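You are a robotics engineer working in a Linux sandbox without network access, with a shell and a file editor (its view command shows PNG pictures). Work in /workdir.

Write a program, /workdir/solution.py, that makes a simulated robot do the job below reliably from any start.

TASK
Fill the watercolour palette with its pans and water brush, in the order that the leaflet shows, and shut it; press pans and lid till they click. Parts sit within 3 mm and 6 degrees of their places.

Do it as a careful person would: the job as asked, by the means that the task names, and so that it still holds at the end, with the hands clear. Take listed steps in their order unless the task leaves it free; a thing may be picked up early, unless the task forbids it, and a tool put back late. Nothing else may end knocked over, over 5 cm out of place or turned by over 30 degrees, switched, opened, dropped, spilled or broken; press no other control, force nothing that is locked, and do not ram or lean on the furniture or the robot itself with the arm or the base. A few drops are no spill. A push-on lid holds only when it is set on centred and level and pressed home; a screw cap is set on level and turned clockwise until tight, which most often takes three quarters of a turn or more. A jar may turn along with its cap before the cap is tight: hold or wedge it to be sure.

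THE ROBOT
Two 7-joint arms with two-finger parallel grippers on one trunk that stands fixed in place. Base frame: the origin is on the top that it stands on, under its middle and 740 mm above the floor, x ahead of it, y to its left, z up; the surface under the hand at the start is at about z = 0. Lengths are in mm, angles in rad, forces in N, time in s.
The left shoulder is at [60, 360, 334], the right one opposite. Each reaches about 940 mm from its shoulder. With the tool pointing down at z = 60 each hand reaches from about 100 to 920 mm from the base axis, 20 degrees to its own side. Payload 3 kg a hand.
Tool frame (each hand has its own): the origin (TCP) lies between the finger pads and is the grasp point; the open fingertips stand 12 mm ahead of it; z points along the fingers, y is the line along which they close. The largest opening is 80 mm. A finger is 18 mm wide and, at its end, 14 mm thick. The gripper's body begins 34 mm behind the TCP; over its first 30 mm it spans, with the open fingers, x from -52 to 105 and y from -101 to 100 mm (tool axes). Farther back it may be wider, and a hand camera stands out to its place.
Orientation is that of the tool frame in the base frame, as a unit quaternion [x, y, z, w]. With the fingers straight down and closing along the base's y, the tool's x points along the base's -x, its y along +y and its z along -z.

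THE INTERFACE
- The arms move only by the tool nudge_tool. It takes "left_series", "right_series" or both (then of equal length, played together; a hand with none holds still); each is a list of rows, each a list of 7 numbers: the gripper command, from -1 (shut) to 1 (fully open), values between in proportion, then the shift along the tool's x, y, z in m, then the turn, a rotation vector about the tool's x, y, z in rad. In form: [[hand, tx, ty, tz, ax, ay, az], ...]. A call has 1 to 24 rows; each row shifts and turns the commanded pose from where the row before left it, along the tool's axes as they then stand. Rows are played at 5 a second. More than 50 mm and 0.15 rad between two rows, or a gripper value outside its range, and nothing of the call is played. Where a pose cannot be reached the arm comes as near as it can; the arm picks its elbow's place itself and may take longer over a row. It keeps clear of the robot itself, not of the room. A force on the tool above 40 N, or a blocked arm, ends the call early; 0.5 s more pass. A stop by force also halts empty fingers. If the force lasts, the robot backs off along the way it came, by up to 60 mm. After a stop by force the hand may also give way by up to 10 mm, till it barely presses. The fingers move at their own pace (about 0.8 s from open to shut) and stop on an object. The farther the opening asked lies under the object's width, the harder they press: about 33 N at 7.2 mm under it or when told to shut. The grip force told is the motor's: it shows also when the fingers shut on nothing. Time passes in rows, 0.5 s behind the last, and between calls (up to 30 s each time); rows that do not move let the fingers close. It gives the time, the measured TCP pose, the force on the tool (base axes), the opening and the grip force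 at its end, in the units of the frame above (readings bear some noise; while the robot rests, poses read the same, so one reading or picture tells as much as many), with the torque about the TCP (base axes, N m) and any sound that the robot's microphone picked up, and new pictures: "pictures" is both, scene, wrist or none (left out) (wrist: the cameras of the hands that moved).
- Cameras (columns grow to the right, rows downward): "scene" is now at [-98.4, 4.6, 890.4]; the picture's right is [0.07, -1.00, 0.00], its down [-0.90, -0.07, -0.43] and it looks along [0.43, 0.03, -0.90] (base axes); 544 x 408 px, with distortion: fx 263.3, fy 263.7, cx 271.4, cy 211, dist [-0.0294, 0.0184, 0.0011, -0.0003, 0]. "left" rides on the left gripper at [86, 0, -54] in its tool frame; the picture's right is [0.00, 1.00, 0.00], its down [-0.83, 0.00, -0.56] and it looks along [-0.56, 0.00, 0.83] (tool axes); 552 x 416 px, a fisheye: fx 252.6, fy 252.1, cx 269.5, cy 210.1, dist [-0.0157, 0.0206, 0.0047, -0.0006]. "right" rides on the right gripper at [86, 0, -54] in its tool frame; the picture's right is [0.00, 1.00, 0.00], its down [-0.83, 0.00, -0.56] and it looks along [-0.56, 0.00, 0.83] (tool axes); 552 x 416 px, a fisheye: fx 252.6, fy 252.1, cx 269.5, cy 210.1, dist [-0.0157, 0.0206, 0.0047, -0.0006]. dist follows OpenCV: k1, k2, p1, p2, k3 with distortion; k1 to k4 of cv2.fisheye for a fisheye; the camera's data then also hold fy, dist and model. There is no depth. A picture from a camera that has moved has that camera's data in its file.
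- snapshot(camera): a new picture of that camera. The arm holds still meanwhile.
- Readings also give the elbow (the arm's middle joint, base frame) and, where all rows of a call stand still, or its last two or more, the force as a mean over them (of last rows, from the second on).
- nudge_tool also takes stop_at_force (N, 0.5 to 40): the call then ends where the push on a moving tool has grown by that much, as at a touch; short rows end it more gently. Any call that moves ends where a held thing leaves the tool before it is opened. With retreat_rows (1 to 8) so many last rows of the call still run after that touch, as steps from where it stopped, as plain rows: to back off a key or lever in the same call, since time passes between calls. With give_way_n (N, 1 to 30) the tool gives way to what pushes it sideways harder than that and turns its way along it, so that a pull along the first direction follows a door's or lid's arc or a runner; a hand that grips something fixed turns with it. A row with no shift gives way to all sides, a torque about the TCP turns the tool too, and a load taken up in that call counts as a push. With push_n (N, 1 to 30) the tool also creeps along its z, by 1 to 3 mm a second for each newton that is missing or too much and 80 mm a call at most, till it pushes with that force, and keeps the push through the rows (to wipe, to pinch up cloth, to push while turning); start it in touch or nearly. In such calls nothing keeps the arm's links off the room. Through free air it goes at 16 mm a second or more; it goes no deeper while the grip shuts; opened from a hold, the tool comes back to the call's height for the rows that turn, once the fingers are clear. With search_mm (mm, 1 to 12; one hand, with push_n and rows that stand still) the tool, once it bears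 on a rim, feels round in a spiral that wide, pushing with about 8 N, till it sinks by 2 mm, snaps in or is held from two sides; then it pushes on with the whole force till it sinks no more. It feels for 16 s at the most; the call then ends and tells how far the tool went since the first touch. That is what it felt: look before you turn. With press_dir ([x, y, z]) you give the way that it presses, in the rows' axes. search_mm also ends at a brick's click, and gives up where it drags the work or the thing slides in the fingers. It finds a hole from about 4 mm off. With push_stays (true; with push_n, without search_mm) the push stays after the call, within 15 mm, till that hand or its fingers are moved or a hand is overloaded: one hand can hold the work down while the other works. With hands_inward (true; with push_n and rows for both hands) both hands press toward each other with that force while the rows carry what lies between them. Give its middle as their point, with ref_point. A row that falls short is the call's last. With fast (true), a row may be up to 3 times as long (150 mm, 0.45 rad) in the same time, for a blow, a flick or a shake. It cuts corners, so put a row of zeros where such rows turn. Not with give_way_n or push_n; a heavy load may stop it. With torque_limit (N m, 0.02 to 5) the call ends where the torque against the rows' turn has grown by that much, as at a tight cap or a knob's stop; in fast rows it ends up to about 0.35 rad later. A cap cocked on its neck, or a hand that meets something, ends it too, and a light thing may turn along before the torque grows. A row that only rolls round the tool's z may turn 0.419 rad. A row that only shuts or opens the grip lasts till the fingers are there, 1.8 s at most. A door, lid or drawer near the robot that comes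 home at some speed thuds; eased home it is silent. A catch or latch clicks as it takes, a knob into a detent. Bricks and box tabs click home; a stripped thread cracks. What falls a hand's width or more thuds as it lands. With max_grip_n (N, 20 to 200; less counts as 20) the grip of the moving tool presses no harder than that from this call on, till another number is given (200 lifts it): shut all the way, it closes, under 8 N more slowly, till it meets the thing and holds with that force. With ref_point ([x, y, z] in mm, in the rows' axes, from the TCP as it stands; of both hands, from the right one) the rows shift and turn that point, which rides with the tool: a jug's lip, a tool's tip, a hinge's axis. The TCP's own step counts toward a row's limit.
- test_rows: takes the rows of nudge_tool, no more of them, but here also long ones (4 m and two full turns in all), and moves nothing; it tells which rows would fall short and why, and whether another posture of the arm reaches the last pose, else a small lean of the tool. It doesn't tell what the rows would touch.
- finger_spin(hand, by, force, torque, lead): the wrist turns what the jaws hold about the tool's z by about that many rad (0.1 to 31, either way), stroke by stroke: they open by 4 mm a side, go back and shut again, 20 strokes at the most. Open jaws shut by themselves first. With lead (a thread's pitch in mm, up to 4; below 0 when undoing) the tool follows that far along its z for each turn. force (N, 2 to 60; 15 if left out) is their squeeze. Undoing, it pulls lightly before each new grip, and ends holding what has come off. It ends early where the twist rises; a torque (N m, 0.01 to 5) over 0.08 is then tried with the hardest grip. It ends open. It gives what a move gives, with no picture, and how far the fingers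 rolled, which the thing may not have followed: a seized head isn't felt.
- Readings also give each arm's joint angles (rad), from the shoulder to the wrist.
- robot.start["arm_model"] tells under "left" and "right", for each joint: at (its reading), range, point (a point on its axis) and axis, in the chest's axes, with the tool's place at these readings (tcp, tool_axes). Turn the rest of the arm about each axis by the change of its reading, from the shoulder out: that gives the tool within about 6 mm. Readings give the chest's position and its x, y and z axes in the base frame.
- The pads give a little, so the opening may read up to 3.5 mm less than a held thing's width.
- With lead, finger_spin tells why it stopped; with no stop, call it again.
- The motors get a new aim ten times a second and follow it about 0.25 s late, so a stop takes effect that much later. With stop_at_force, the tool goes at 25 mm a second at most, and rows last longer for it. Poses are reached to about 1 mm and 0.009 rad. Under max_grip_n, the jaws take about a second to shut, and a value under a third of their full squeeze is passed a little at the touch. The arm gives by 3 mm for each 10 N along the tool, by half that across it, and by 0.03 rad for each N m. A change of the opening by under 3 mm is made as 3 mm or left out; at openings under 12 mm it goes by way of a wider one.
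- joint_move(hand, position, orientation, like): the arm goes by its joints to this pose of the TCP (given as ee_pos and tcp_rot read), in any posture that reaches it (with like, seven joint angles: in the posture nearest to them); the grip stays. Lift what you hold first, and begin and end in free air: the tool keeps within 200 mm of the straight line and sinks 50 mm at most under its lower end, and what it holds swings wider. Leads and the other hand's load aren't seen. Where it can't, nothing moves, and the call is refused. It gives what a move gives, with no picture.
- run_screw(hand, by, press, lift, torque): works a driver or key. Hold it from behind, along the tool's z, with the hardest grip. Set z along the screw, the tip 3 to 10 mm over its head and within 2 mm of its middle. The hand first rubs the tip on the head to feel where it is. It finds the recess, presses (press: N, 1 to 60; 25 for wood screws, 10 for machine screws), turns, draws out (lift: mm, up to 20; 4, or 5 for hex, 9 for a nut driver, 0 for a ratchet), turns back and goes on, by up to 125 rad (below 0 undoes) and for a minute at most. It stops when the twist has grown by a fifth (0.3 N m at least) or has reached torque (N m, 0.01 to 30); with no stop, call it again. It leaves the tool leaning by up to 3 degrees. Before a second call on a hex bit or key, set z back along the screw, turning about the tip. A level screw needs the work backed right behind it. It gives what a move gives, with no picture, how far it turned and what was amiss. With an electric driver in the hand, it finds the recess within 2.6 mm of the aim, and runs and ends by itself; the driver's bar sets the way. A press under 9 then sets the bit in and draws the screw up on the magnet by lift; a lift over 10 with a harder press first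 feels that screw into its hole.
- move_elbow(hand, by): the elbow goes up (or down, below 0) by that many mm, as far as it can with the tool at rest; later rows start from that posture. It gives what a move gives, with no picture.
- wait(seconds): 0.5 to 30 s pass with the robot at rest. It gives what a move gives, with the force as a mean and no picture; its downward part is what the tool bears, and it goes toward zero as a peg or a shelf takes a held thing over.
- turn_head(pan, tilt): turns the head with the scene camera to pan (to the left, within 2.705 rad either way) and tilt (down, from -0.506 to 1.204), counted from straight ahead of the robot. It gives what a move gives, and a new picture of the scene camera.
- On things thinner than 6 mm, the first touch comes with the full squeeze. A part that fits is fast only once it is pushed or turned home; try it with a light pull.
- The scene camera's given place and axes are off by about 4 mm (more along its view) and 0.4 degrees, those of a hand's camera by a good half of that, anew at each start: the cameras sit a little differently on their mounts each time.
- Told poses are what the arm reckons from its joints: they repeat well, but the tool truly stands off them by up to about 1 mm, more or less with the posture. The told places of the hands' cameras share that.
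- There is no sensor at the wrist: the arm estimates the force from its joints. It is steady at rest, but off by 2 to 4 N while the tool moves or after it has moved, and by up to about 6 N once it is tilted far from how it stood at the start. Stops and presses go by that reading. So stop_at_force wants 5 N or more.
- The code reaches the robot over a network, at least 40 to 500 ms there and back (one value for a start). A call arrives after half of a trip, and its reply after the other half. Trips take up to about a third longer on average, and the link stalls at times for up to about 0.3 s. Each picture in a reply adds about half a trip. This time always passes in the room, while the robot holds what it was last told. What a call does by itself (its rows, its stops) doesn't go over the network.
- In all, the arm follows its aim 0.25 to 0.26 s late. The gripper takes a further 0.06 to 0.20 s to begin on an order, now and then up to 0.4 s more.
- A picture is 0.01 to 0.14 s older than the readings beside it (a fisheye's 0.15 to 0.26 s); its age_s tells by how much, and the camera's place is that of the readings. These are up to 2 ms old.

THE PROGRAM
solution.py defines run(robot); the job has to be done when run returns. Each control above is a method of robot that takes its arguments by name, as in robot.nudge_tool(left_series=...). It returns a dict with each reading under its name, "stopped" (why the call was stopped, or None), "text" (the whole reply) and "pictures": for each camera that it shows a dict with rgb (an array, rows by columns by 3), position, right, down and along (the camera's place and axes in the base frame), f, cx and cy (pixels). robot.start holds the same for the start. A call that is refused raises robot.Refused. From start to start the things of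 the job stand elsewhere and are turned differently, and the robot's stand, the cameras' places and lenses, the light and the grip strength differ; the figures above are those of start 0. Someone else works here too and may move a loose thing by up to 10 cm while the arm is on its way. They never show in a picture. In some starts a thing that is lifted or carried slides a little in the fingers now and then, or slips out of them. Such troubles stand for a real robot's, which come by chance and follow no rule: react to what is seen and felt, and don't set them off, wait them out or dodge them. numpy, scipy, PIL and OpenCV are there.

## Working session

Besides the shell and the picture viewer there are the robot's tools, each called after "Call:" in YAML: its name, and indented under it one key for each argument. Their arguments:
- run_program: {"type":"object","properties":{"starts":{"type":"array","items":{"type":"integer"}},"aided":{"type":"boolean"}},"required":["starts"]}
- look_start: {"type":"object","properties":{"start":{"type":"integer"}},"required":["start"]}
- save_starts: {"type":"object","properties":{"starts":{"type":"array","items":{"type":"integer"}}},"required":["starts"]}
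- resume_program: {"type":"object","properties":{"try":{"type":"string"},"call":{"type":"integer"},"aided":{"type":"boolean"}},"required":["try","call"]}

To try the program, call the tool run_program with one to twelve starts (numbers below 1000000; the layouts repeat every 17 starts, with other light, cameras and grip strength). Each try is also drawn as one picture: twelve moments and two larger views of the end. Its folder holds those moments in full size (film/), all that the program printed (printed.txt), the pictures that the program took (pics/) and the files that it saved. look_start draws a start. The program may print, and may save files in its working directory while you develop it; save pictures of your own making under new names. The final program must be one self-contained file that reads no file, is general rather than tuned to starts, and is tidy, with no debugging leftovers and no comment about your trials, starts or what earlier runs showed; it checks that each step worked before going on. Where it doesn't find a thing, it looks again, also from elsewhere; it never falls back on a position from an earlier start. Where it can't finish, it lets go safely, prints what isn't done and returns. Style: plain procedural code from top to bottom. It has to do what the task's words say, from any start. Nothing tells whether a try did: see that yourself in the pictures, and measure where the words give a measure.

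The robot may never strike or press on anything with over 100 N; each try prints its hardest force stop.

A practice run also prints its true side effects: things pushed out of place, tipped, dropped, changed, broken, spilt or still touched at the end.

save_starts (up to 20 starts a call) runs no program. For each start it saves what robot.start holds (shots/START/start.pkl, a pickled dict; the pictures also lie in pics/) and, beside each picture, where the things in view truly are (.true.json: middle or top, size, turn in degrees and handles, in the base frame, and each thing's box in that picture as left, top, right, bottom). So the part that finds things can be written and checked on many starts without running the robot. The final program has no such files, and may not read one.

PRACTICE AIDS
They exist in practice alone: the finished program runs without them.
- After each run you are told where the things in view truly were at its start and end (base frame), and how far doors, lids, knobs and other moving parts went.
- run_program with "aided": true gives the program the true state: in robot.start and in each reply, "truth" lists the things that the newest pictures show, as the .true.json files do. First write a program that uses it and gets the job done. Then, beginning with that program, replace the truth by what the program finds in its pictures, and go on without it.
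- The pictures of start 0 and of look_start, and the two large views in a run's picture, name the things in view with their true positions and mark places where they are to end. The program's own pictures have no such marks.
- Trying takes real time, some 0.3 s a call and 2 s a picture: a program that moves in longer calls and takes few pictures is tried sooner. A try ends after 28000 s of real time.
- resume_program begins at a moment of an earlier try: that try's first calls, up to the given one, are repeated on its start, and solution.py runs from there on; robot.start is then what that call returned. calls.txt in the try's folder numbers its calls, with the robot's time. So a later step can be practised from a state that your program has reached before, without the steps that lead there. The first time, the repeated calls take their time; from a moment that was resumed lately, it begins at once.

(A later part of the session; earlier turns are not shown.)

View /tmp/scene0.png

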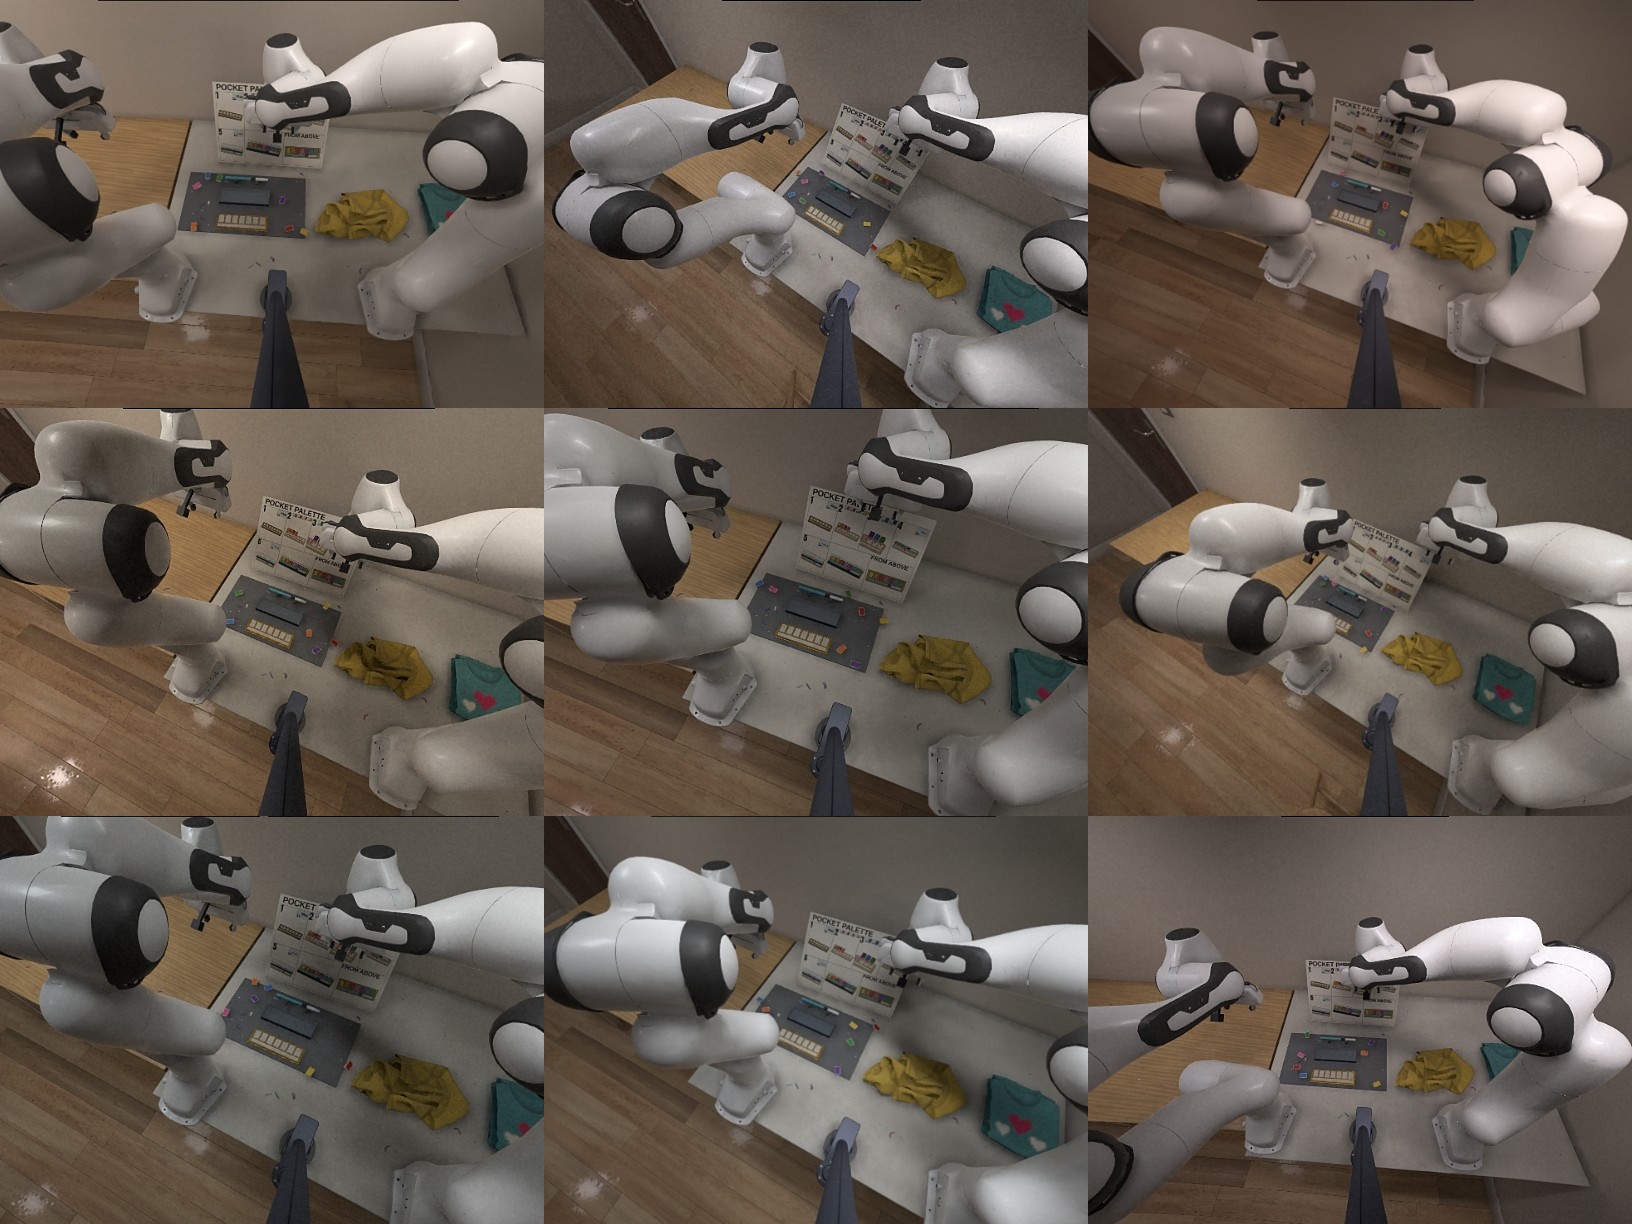

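View /tmp/scene1.png

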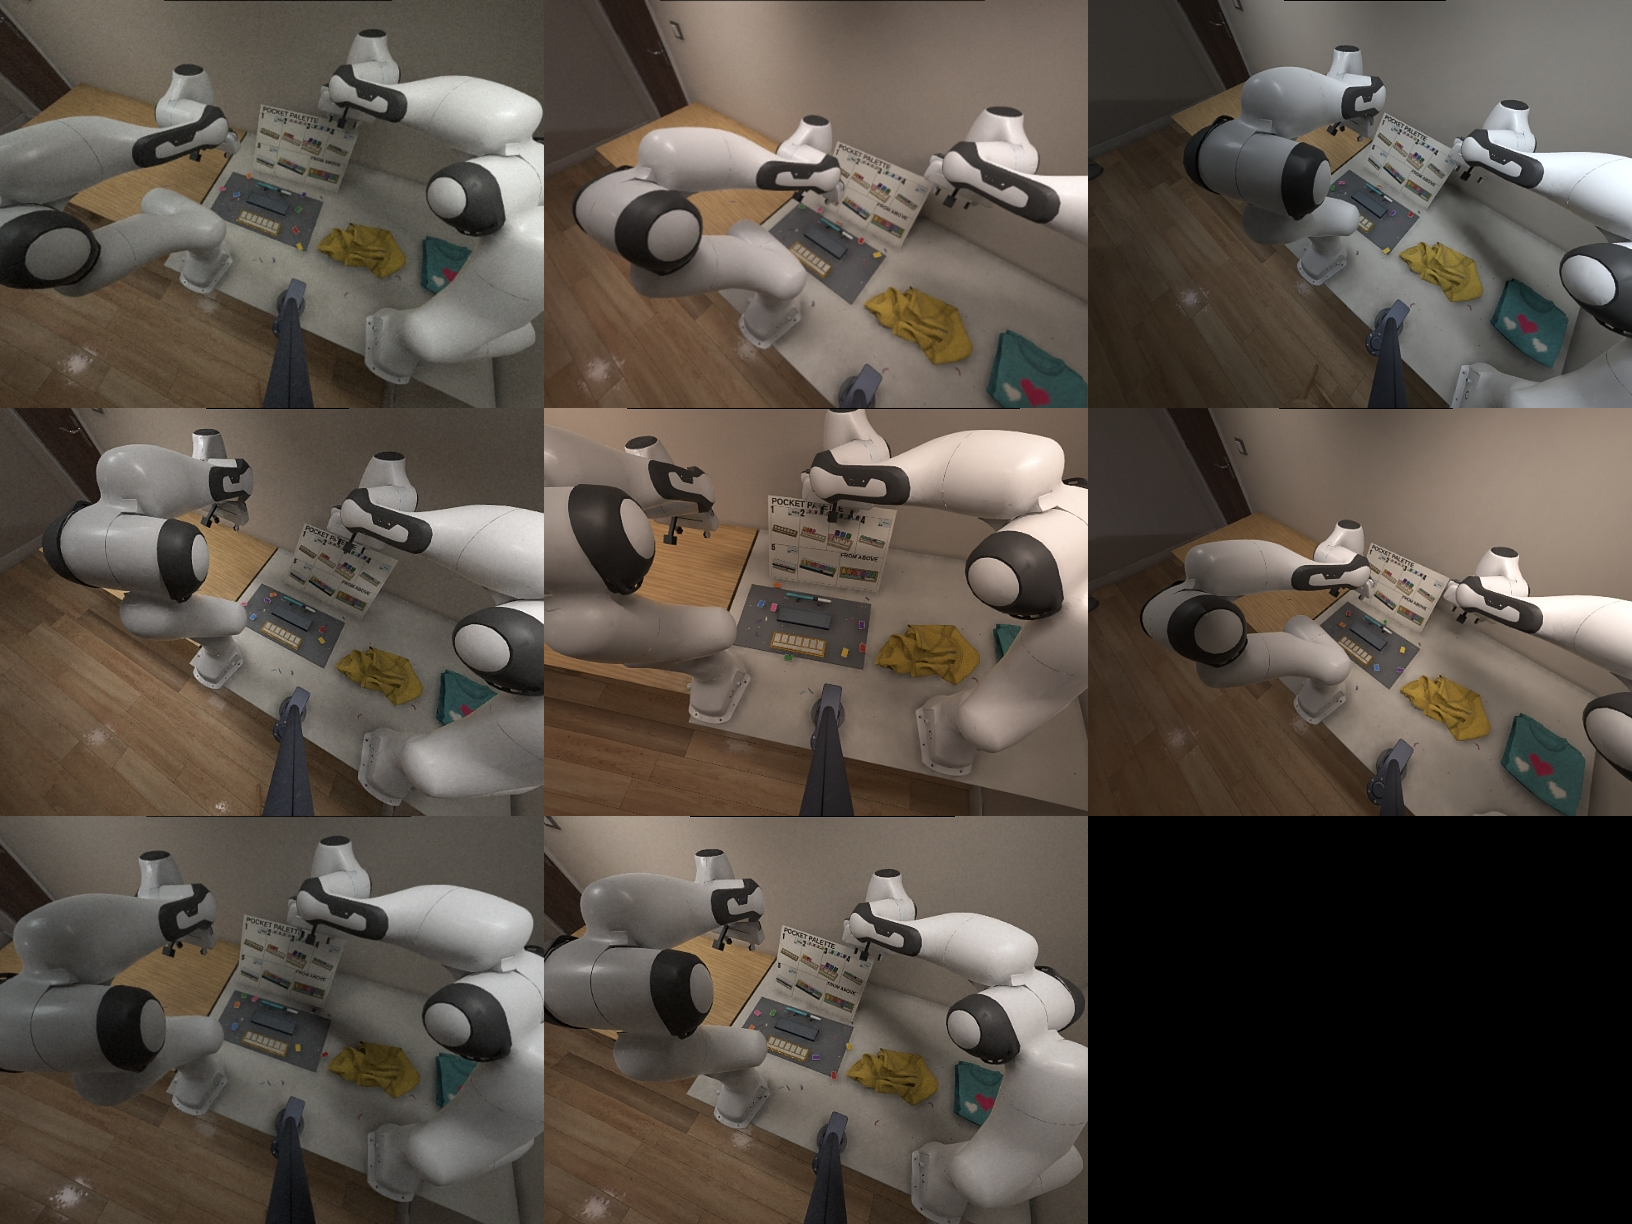

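```bash
cd /workdir; python3 - <<'E'
import pickle,numpy as np
from PIL import Image
ims=[pickle.load(open(f'/workdir/shots/{s}/start.pkl','rb'))['pictures']['right']['rgb'][::-1,::-1] for s in range(17)]
for k in range(2):
    sel=ims[k*9:k*9+9]
    while len(sel)<9: sel.append(np.zeros_like(ims[0]))
    Image.fromarray(np.vstack([np.hstack(sel[i*3:i*3+3]) for i in range(3)])).save(f'/tmp/r{k}.png')
E
```

```text
(no output)
```

View /tmp/r0.png

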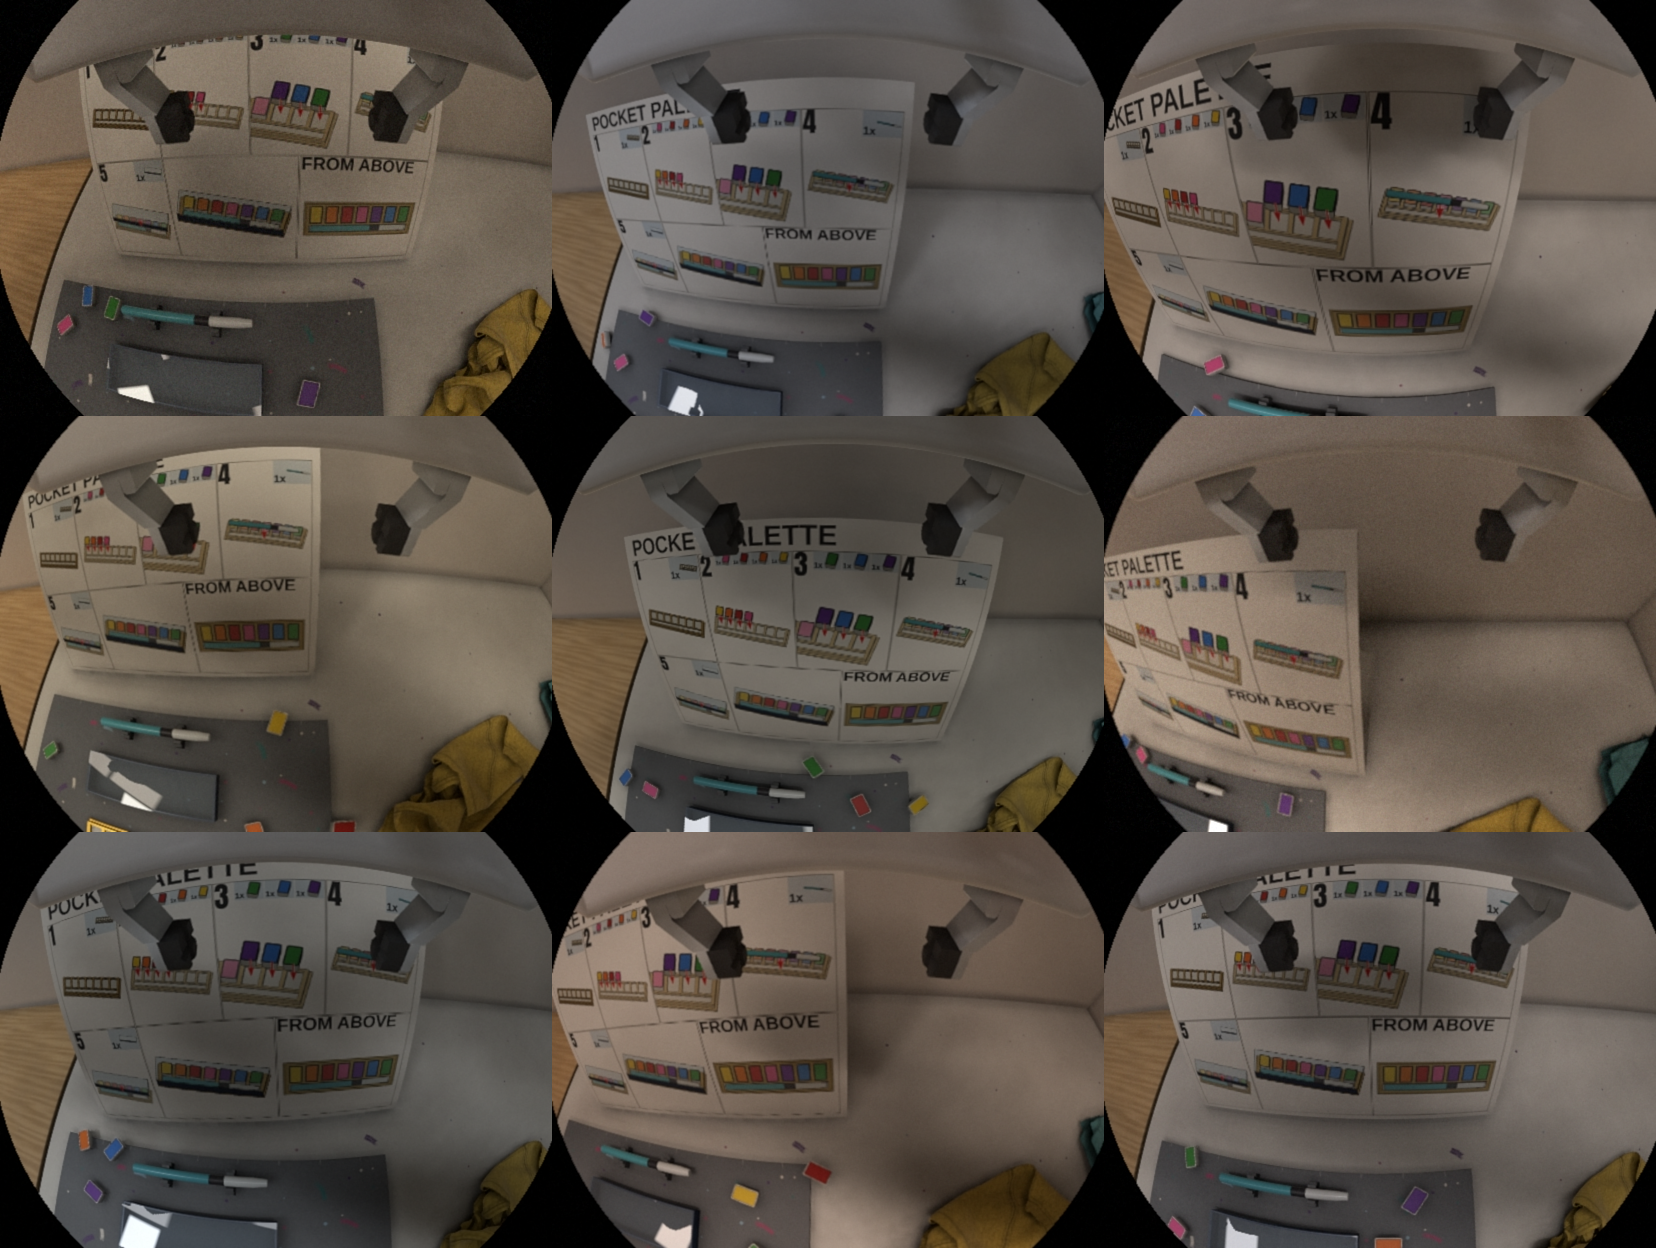

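```bash
mkdir -p /workdir/dev; cd /workdir; cat > dev/base.py <<'E'
import numpy as np, cv2, pickle, time
from scipy.spatial.transform import Rotation as Rot

DOWN = np.diag([-1.0, 1.0, -1.0])
def rz(a): return Rot.from_rotvec([0,0,a]).as_matrix()
def ry(a): return Rot.from_rotvec([0,a,0]).as_matrix()
def rx(a): return Rot.from_rotvec([a,0,0]).as_matrix()
S = {}
def pose(h):
    return np.array(S['r'][h+'_ee_pos']), Rot.from_quat(S['r'][h+'_tcp_rot']).as_matrix()
def rows_to(p0,R0,p1,R1,g,step=40.,ang=0.14,n=None):
    rv = Rot.from_matrix(R0.T@R1).as_rotvec()
    n = n or max(1,int(np.ceil(max(np.linalg.norm(p1-p0)/step,np.linalg.norm(rv)/ang))))
    rows=[]; R=R0
    for i in range(n):
        rows.append([g,*(R.T@(p1-p0)/n/1000),*(rv/n)])
        R=R@Rot.from_rotvec(rv/n).as_matrix()
    return [[float(x) for x in r] for r in rows]
def move(robot,h,p,R,g,step=40.,**kw):
    p0,R0=pose(h)
    rows=rows_to(p0,R0,np.array(p,float),R,g,step)
    while rows:
        S['r']=robot.nudge_tool(**{h+'_series':rows[:24]},**kw); rows=rows[24:]
    p1,R1=pose(h)
    print('move',h,np.round(p,1),'err',np.round(p1-p,2),np.round(Rot.from_matrix(R.T@R1).as_rotvec(),4),S['r']['stopped'],'F',S['r'][h+'_force'],'w',S['r'][h+'_gripper_width'],'t',S['r']['t'])
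    return S['r']
N=[0]
def snap(robot,h,tag=''):
    r=robot.snapshot(camera=h)
    pickle.dump((dict(r),S['r']),open(f'snap_{N[0]:02d}_{tag}.pkl','wb')); N[0]+=1
    return r['pictures'][h]
E
cat dev/base.py > solution.py; cat >> solution.py <<'E'
def cam_at(c,look,yaw=0):
    # tool pose that puts camera at c, pitched so it looks `look` rad from straight down (toward +x)
    R = rz(yaw)@ry(-(look-0.597))@DOWN
    return np.array(c)-R@np.array([86,0,-54.]),R
def run(robot):
    S['r']=robot.start
    h='right'
    r=move(robot,h,[440,56,200],DOWN,1); print(r['text'])
    r=robot.snapshot(camera=h); print(r['text']); print(r.keys())
    for c,look in [([380,56,270],0.9),([430,-70,160],0.9),([430,56,160],0.9),([430,170,160],0.9),([470,-70,270],0.9),([470,56,270],0.9),([470,170,270],0.9)]:
        p,R=cam_at(c,look)
        move(robot,h,p,R,1); snap(robot,h,'leaf')
    for p,R in [([340,140,200],DOWN),([260,140,100],DOWN),([260,140,40],DOWN),([260,80,40],DOWN),([260,200,40],DOWN),([360,140,80],DOWN),([420,140,70],DOWN),([355,-3,50],DOWN)]:
        move(robot,h,p,R,1); snap(robot,h,'obj')
    move(robot,h,[340,140,150],DOWN,1)
    for c in [[260,140,160],[360,140,160],[430,140,160]]:
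        p,R=cam_at(c,0)
        move(robot,h,p,R,1); snap(robot,h,'top')
    print(robot.test_rows(right_series=[[1,0,0,0.05,0,0,0],[1,-0.9,0,0.0,0,0,0]]))
E
```

```text
(no output)
```

Call:
run_program:
  starts: [0]
  aided: true

```text
start 0: the program ran to its end; ended at 34 s after 40 calls; force stops 0; side effects: none; picture: runs/002_start0/film.png
truly, at the start (base frame, mm): water brush middle [436.0, 140.0, 24.0], turned -180.0 degrees; watercolour pan middle [235.0, -87.0, 12.0], turned 156.0 degrees; watercolour pan middle [228.0, 308.0, 12.0], turned 96.0 degrees; watercolour pan middle [244.0, -33.0, 12.0], turned -159.0 degrees; watercolour pan middle [396.0, 329.0, 12.0], turned -135.0 degrees; watercolour pan middle [355.0, -3.0, 12.0], turned -105.0 degrees; watercolour pan middle [446.0, 296.0, 12.0], turned 103.0 degrees; watercolour pan middle [436.0, 247.0, 12.0], turned -98.0 degrees; palette lid middle [360.0, 140.0, 16.0], turned -90.0 degrees; pocket palette leaflet middle [613.0, 56.0, 133.0], turned -91.0 degrees; small board middle [340.0, 140.0, 12.0], turned -90.0 degrees; watercolour palette middle [260.0, 140.0, 11.0], turned -90.0 degrees; yellow t-shirt middle [310.0, -298.0, 18.0], its own corners (two of the hem, then the upper outer ends) [[355.0, -234.0, 1.0], [324.0, -174.0, 2.0], [250.0, -244.0, 44.0], [391.0, -228.0, 16.0]], the middle of its top edge [318.0, -383.0, 34.0], 29% lying open
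truly, at the end (base frame, mm): water brush middle [436.0, 140.0, 24.0], turned -180.0 degrees; watercolour pan middle [235.0, -87.0, 12.0], turned 156.0 degrees; watercolour pan middle [228.0, 308.0, 12.0], turned 96.0 degrees; watercolour pan middle [244.0, -33.0, 12.0], turned -159.0 degrees; watercolour pan middle [396.0, 329.0, 12.0], turned -135.0 degrees; watercolour pan middle [355.0, -3.0, 12.0], turned -105.0 degrees; watercolour pan middle [446.0, 296.0, 12.0], turned 103.0 degrees; watercolour pan middle [436.0, 247.0, 12.0], turned -98.0 degrees; palette lid middle [360.0, 140.0, 16.0], turned -90.0 degrees; small board middle [340.0, 140.0, 12.0], turned -90.0 degrees; pocket palette leaflet middle [613.0, 56.0, 133.0], turned -91.0 degrees; watercolour palette middle [260.0, 140.0, 11.0], turned -90.0 degrees
140 150] err [ 1.1  0.9 -0.4] [0.008 0.004 0.   ] None F [0.7, 0.7, 0.3] w 80.1 t 28.8
move right [300.8 140.   67. ] err [-0.37  0.2  -0.29] [-0.0051 -0.0003 -0.0037] None F [-0.4, -0.4, 0.8] w 80.1 t 30.4
move right [400.8 140.   67. ] err [ 0.13 -0.4   0.11] [0.0032 0.006  0.0031] None F [-1.8, 0.4, 1.1] w 80.1 t 32.0
move right [470.8 140.   67. ] err [ 0.23 -0.4   0.11] [ 0.0044 -0.0041 -0.0007] None F [-0.9, -0.9, 0.6] w 80.1 t 33.4
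{'stopped': None, 'text': 'right hand would fall short: row 2 (row 2: the arm is stretched; short by 779.0 mm and 0.0 rad; no clear posture reaches the last pose from here)', 'right hand would fall short': 'row 2 (row 2: the arm is stretched; short by 779.0 mm and 0.0 rad; no clear posture reaches the last pose from here)', 'truth': [{'name': 'water brush', 'centre': [436.0, 140.0, 24.0], 'size': [12.0, 12.0, 166.0], 'yaw': -180.0, 'tilt': 90, 'foot_top_z': [17.0, 31.0]}, {'name': 'watercolour pan', 'centre': [235.0, -87.0, 12.0], 'size': [19.0, 30.0, 12.0], 'yaw': 156.0, 'tilt': 0, 'foot_top_z': [6.0, 18.0]}, {'name': 'watercolour pan', 'centre': [228.0, 308.0, 12.0], 'size': [19.0, 30.0, 12.0], 'yaw': 96.0, 'tilt': 0, 'foot_top_z': [6.0, 18.0]}, {'name': 'watercolour pan', 'centre': [244.0, -33.0, 12.0], 'size': [19.0, 30.0, 12.0], 'yaw': -159.0, 'tilt': 0, 'foot_top_z': [6.0, 18.0]}, {'name': 'watercolour pan', 'centre': [396.0, 329.0, 12.0], 'size': [19.0, 30.0, 12.0], 'yaw': -135.0, 'tilt': 0, 'foot_top_z': [6.0, 18.0]}, {'name': 'watercolour pan', 'centre': [355.0, -3.0, 12.0], 'size': [19.0, 30.0, 12.0], 'yaw': -105.0, 'tilt': 0, 'foot_top_z': [6.0, 18.0]}, {'name': 'watercolour pan', 'centre': [446.0, 296.0, 12.0], 'size': [19.0, 30.0, 12.0], 'yaw': 103.0, 'tilt': 0, 'foot_top_z': [6.0, 18.0]}, {'name': 'watercolour pan', 'centre': [436.0, 247.0, 12.0], 'size': [19.0, 30.0, 12.0], 'yaw': -98.0, 'tilt': 0, 'foot_top_z': [6.0, 18.0]}, {'name': 'palette lid', 'centre': [360.0, 140.0, 16.0], 'size': [188.0, 60.0, 20.0], 'yaw': -90.0, 'tilt': 0, 'foot_top_z': [6.0, 26.0]}, {'name': 'small board', 'centre': [340.0, 140.0, 12.0], 'size': [460.0, 250.0, 23.0], 'yaw': -90.0, 'tilt': 0, 'foot_top_z': [0.0, 23.0]}, {'name': 'pocket palette leaflet', 'centre': [613.0, 56.0,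 133.0], 'size': [420.0, 193.0, 265.0], 'yaw': -91.0, 'tilt': 0, 'foot_top_z': [0.0, 265.0]}, {'name': 'watercolour palette', 'centre': [260.0, 140.0, 11.0], 'size': [188.0, 60.0, 10.0], 'yaw': -90.0, 'tilt': 0, 'foot_top_z': [6.0, 16.0]}], 'pictures': {}}
```

```bash
cd /workdir/runs/002_start0; ls . pics; cut -c1-400 printed.txt | head -90; cat calls.txt | cut -c1-200 | head
```

```text
.:
calls.txt
film
film.png
pics
printed.txt
snap_00_leaf.pkl
snap_01_leaf.pkl
snap_02_leaf.pkl
snap_03_leaf.pkl
snap_04_leaf.pkl
snap_05_leaf.pkl
snap_06_leaf.pkl
snap_07_obj.pkl
snap_08_obj.pkl
snap_09_obj.pkl
snap_10_obj.pkl
snap_11_obj.pkl
snap_12_obj.pkl
snap_13_obj.pkl
snap_14_obj.pkl
snap_15_top.pkl
snap_16_top.pkl
snap_17_top.pkl
solution.py

pics:
000_left.json
000_left.png
000_right.json
000_right.png
000_scene.json
000_scene.png
002_right.json
002_right.png
004_right.json
004_right.png
006_right.json
006_right.png
009_right.json
009_right.png
011_right.json
011_right.png
013_right.json
013_right.png
016_right.json
016_right.png
018_right.json
018_right.png
020_right.json
020_right.png
023_right.json
023_right.png
025_right.json
025_right.png
027_right.json
027_right.png
029_right.json
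029_right.png
032_right.json
032_right.png
034_right.json
034_right.png
036_right.json
036_right.png
040_right.json
040_right.png
042_right.json
042_right.png
044_right.json
044_right.png
move right [440  56 200] err [-0.3 -0.1 -0.2] [ 0.002 -0.002  0.002] None F [-0.5, 1.2, 1.6] w 80.1 t 1.0
t: 1.0
left_ee_pos: [373.8, 561.1, 312.6]
left_tcp_rot: [0.0, 1.0, 0.0, 0.0]
left_force: [0.0, 0.1, 0.0]
left_torque: [0.0, 0.0, 0.0]
left_gripper_width: 80.1
left_grasp_force: 0.1
left_joint angles: [-0.565, -0.522, -0.003, 2.641, -0.002, 1.023, -0.567]
left_elbow: [-12.9, 313.9, 649.2]
right_ee_pos: [439.7, 55.9, 199.8]
right_tcp_rot: [0.001, 1.0, -0.001, 0.001]
right_force: [-0.5, 1.2, 1.6]
right_torque: [0.05, -0.2, 0.04]
right_gripper_width: 80.1
right_grasp_force: 0.0
right_joint angles: [0.71, 0.218, 0.122, 2.154, -0.04, 0.771, 0.86]
right_elbow: [166.1, -256.0, 625.0]
right joints allow a turn about the tool's z of: [1.222, -5.061]
chest position: [-0.0, 0.0, 334.0]
chest axes: [[1.0, 0.0, 0.0], [0.0, 1.0, 0.0], [0.0, 0.0, 1.0]]
head pan, tilt: [0.075, 1.127]
taken
dict_keys(['stopped', 'text', 'taken', 'truth', 'pictures'])
move right [478.2  56.  244.1] err [ 0.9  -0.6   0.28] [0.0003 0.0039 0.002 ] None F [-0.7, 0.6, 0.0] w 80.1 t 2.6
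move right [528.2 -70.  134.1] err [ 0.   -0.3  -0.12] [-0.004  -0.0043  0.0006] None F [-1.2, 0.6, 1.1] w 80.1 t 4.5
move right [528.2  56.  134.1] err [-0.8   0.8  -0.42] [ 0.0037  0.0039 -0.0026] None F [0.3, 0.8, 1.7] w 80.1 t 6.3
move right [528.2 170.  134.1] err [ 0.    0.   -0.02] [-0.0003 -0.0003 -0.002 ] None F [-1.1, 1.2, 1.4] w 80.1 t 7.9
move right [568.2 -70.  244.1] err [-0.6  -0.4  -0.22] [-0.0065 -0.0023 -0.003 ] None F [-1.0, 1.3, 0.7] w 80.1 t 10.3
move right [568.2  56.  244.1] err [ 1.2   0.7  -0.02] [0.0052 0.0039 0.0073] None F [-0.5, 1.5, 0.7] w 80.1 t 12.1
move right [568.2 170.  244.1] err [-0.2   0.2  -0.82] [ 0.0033 -0.     -0.0046] None F [-1.0, 0.4, 1.2] w 80.1 t 13.6
move right [340 140 200] err [ 0.1 -0.9 -0.8] [-0.01  -0.012  0.002] None F [0.4, 0.1, 1.9] w 80.1 t 15.8
move right [260 140 100] err [-0.6  0.   0.2] [ 0.006  0.006 -0.004] None F [-0.6, -0.2, 0.4] w 80.1 t 17.5
move right [260 140  40] err [0.2 0.4 0.6] [-0.004 -0.002 -0.002] None F [-0.6, -0.3, 1.4] w 80.1 t 18.9
move right [260  80  40] err [-0.9 -0.5  0.1] [0.002 0.004 0.002] None F [-1.1, 1.0, 0.7] w 80.1 t 20.2
move right [260 200  40] err [ 0.5  0.3 -0.9] [0.004 0.    0.004] None F [-0.7, 0.3, 0.7] w 80.1 t 21.9
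move right [360 140  80] err [-0.3 -0.5  0.4] [-0.004  0.    -0.002] None F [-1.2, -0.2, 0.2] w 80.1 t 23.7
move right [420 140  70] err [1.  0.1 0.2] [-0.002  0.002 -0.002] None F [-0.9, -0.2, 1.1] w 80.1 t 25.0
move right [355  -3  50] err [-0.9 -0.1  0.4] [-0.002 -0.008  0.   ] None F [-0.1, 1.0, 0.9] w 80.1 t 26.8
move right [340 140 150] err [ 1.1  0.9 -0.4] [0.008 0.004 0.   ] None F [0.7, 0.7, 0.3] w 80.1 t 28.8
move right [300.8 140.   67. ] err [-0.37  0.2  -0.29] [-0.0051 -0.0003 -0.0037] None F [-0.4, -0.4, 0.8] w 80.1 t 30.4
move right [400.8 140.   67. ] err [ 0.13 -0.4   0.11] [0.0032 0.006  0.0031] None F [-1.8, 0.4, 1.1] w 80.1 t 32.0
move right [470.8 140.   67. ] err [ 0.23 -0.4   0.11] [ 0.0044 -0.0041 -0.0007] None F [-0.9, -0.9, 0.6] w 80.1 t 33.4
{'stopped': None, 'text': 'right hand would fall short: row 2 (row 2: the arm is stretched; short by 779.0 mm and 0.0 rad; no clear posture reaches the last pose from here)', 'right hand would fall short': 'row 2 (row 2: the arm is stretched; short by 779.0 mm and 0.0 rad; no clear posture reaches the last pose from here)', 'truth': [{'name': 'water brush', 'centre': [436.0, 140.0, 24.0], 'size': 
1 1.0 s nudge_tool
2 1.2 s snapshot
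3 2.6 s nudge_tool
4 2.8 s snapshot
5 4.5 s nudge_tool
6 4.7 s snapshot
7 6.3 s nudge_tool
8 6.4 s snapshot
9 7.9 s nudge_tool
10 8.1 s snapshot
```

View /workdir/runs/002_start0/film.png

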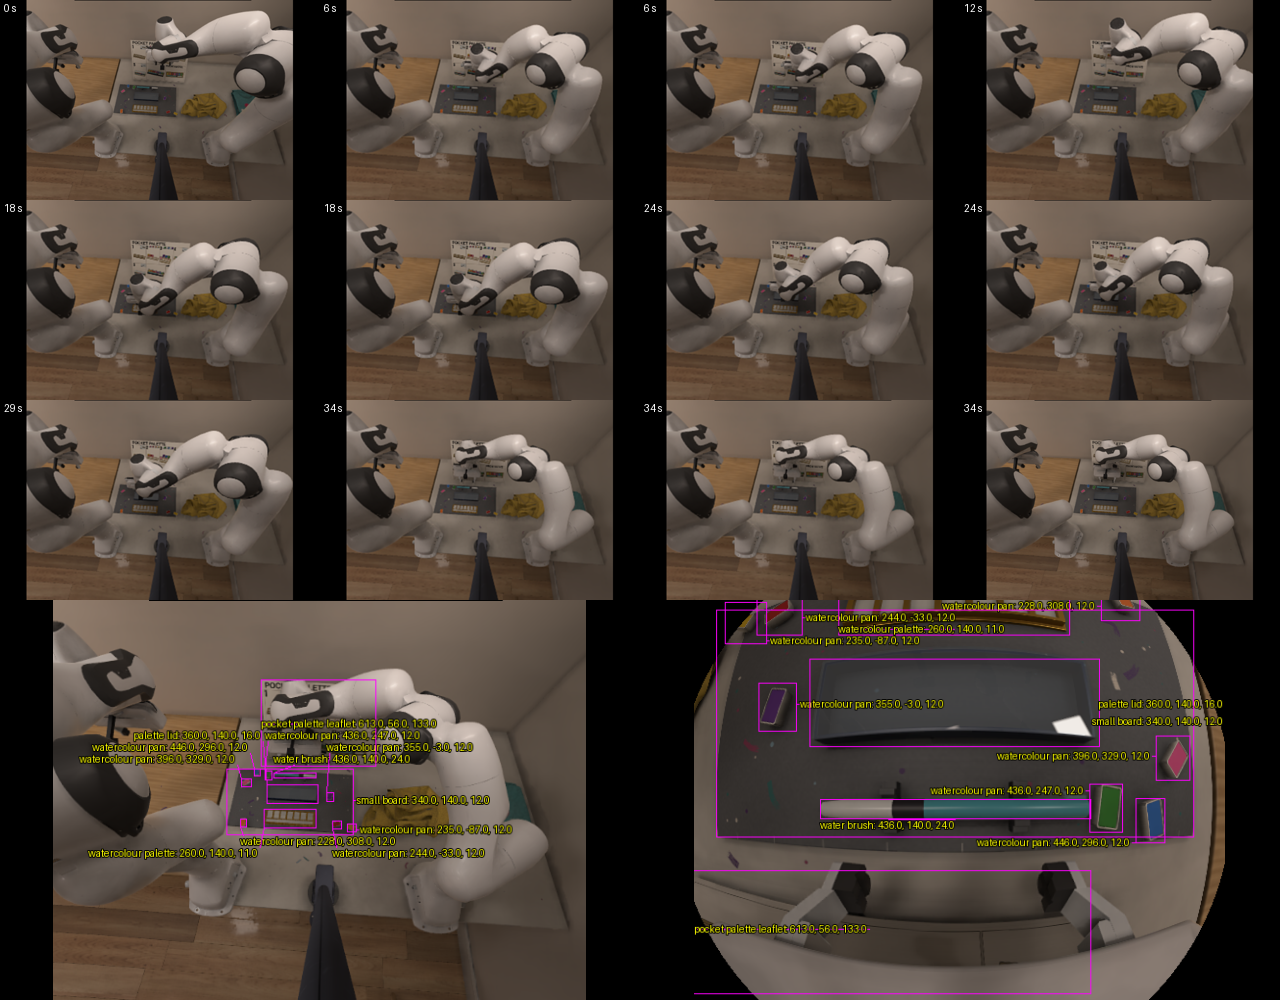

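```bash
cd /workdir; cat > dev/view.py <<'E'
import pickle,numpy as np,cv2,sys,glob
from PIL import Image
def load(f):
    r,s=pickle.load(open(f,'rb')); p=list(r['pictures'].values())[0]; return p,s,r
def bright(im,g=None):
    im=im.astype(np.float32); g=g or 235/np.percentile(im,99)
    return np.clip(im*g,0,255).astype(np.uint8)
def sheet(ims,out,cols=3,scale=1):
    ims=[cv2.resize(i,None,fx=scale,fy=scale,interpolation=cv2.INTER_CUBIC) if scale!=1 else i for i in ims]
    H=max(i.shape[0] for i in ims); W=max(i.shape[1] for i in ims)
    ims=[np.pad(i,((0,H-i.shape[0]),(0,W-i.shape[1]),(0,0))) for i in ims]
    while len(ims)%cols: ims.append(np.zeros_like(ims[0]))
    Image.fromarray(np.vstack([np.hstack(ims[i:i+cols]) for i in range(0,len(ims),cols)])).save(out)
if __name__=='__main__':
    out,cols,scale=sys.argv[1],int(sys.argv[2]),float(sys.argv[3])
    sheet([bright((load(f)[0]['rgb'] if f.endswith('pkl') else np.array(Image.open(f).convert('RGB')))[::-1,::-1]) for f in sys.argv[4:]],out,cols,scale)
E
cd runs/002_start0; python3 ../../dev/view.py /tmp/a.png 3 1.1 snap_0[1-6]*; python3 ../../dev/view.py /tmp/b.png 2 1.5 snap_08* snap_09* snap_15* snap_12*
```

```text
(no output)
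```

View /tmp/a.png

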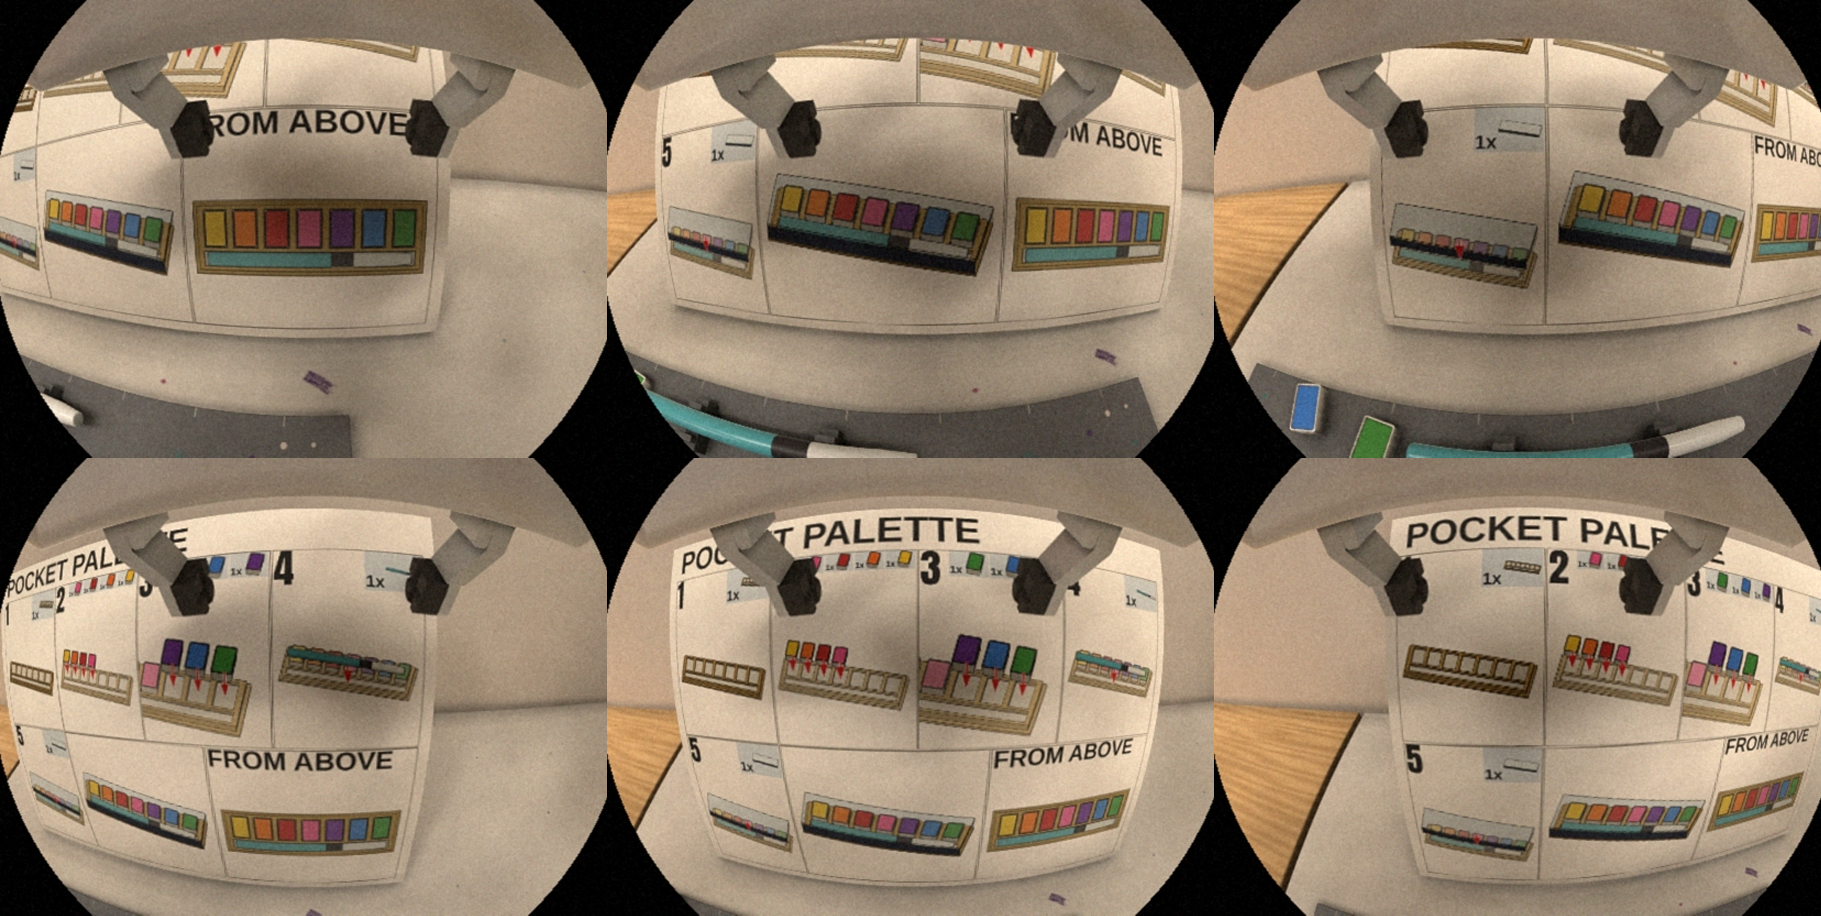

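View /tmp/b.png

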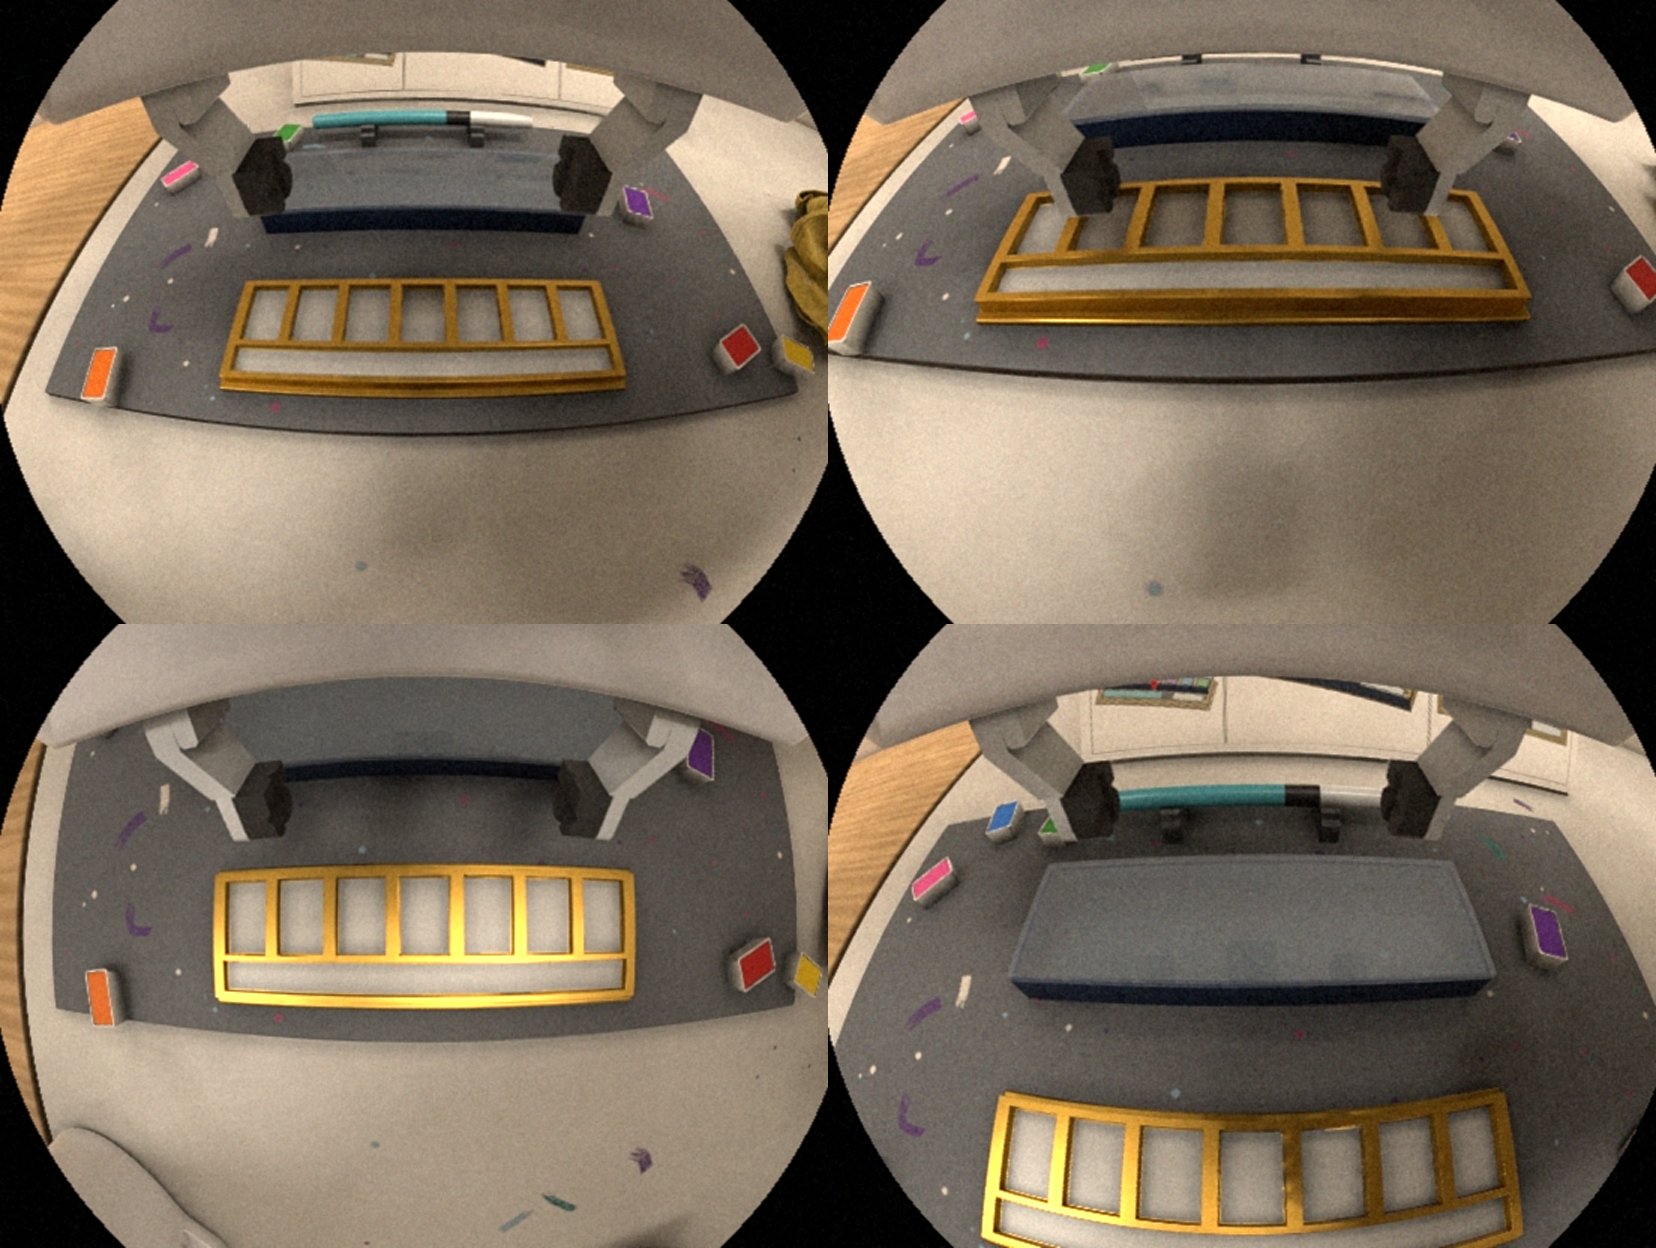

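```bash
cd /workdir; cat > dev/geo.py <<'E'
import numpy as np, cv2
def project(cam,P):
    d=np.asarray(P,float)-cam['position']
    x,y,z=d@cam['right'],d@cam['down'],d@cam['along']
    k=cam['dist']
    if cam['model']=='fisheye':
        r=np.hypot(x,y)+1e-9; t=np.arctan2(r,z); t2=t*t
        s=t*(1+t2*(k[0]+t2*(k[1]+t2*(k[2]+t2*k[3]))))/r
        u,v=x*s,y*s
    else:
        x,y=x/z,y/z; r2=x*x+y*y; s=1+r2*(k[0]+r2*(k[1]+r2*k[4]))
        u=x*s+2*k[2]*x*y+k[3]*(r2+2*x*x); v=y*s+k[2]*(r2+2*y*y)+2*k[3]*x*y
    return np.stack([cam['cx']+cam['f']*u,cam['cy']+cam['fy']*v],-1)
def rays(cam,uv):
    uv=np.asarray(uv,float).reshape(-1,1,2)
    K=np.array([[cam['f'],0,cam['cx']],[0,cam['fy'],cam['cy']],[0,0,1]])
    if cam['model']=='fisheye': n=cv2.fisheye.undistortPoints(uv,K,np.array(cam['dist'],float))
    else: n=cv2.undistortPoints(uv,K,np.array(cam['dist'],float))
    n=n.reshape(-1,2)
    d=n[:,:1]*cam['right']+n[:,1:]*cam['down']+cam['along']
    return d/np.linalg.norm(d,axis=1,keepdims=True)
def onz(cam,uv,z):
    d=rays(cam,uv); return cam['position']+d*((z-cam['position'][2])/d[:,2])[:,None]
def ortho(cam,x0,x1,y0,y1,z,res,grid=0):
    xs=np.arange(x1,x0,-res); ys=np.arange(y1,y0,-res)
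    X,Y=np.meshgrid(xs,ys,indexing='ij')
    uv=project(cam,np.stack([X,Y,np.full_like(X,z)],-1)).astype(np.float32)
    im=cv2.remap(cam['rgb'],uv[...,0],uv[...,1],cv2.INTER_CUBIC)
    if grid:
        im=np.clip(im*(235/np.percentile(im,99)),0,255).astype(np.uint8)
        for x in range(int(np.ceil(x0/grid))*grid,int(x1),grid):
            r=int(round((x1-x)/res)); cv2.line(im,(0,r),(12,r),(0,255,0),1); cv2.putText(im,str(x),(14,r+4),0,0.4,(0,255,0))
        for y in range(int(np.ceil(y0/grid))*grid,int(y1),grid):
            c=int(round((y1-y)/res)); cv2.line(im,(c,0),(c,12),(0,255,0),1); cv2.putText(im,str(y),(c-10,24),0,0.4,(0,255,0))
    return im
E
cd runs/002_start0; python3 - <<'E'
import sys; sys.path.insert(0,'/workdir/dev')
from view import *; from geo import *
ims=[ortho(load(glob.glob(f'snap_{i:02d}*')[0])[0],220,300,35,245,16,0.125,10) for i in (15,12)]
sheet(ims,'/tmp/a.png',1)
sheet([bright(load(glob.glob(f'snap_{i:02d}*')[0])[0]['rgb'][::-1,::-1])[60:260,60:460] for i in (10,11)],'/tmp/b.png',1,4)
E
```

```text
(no output)
```

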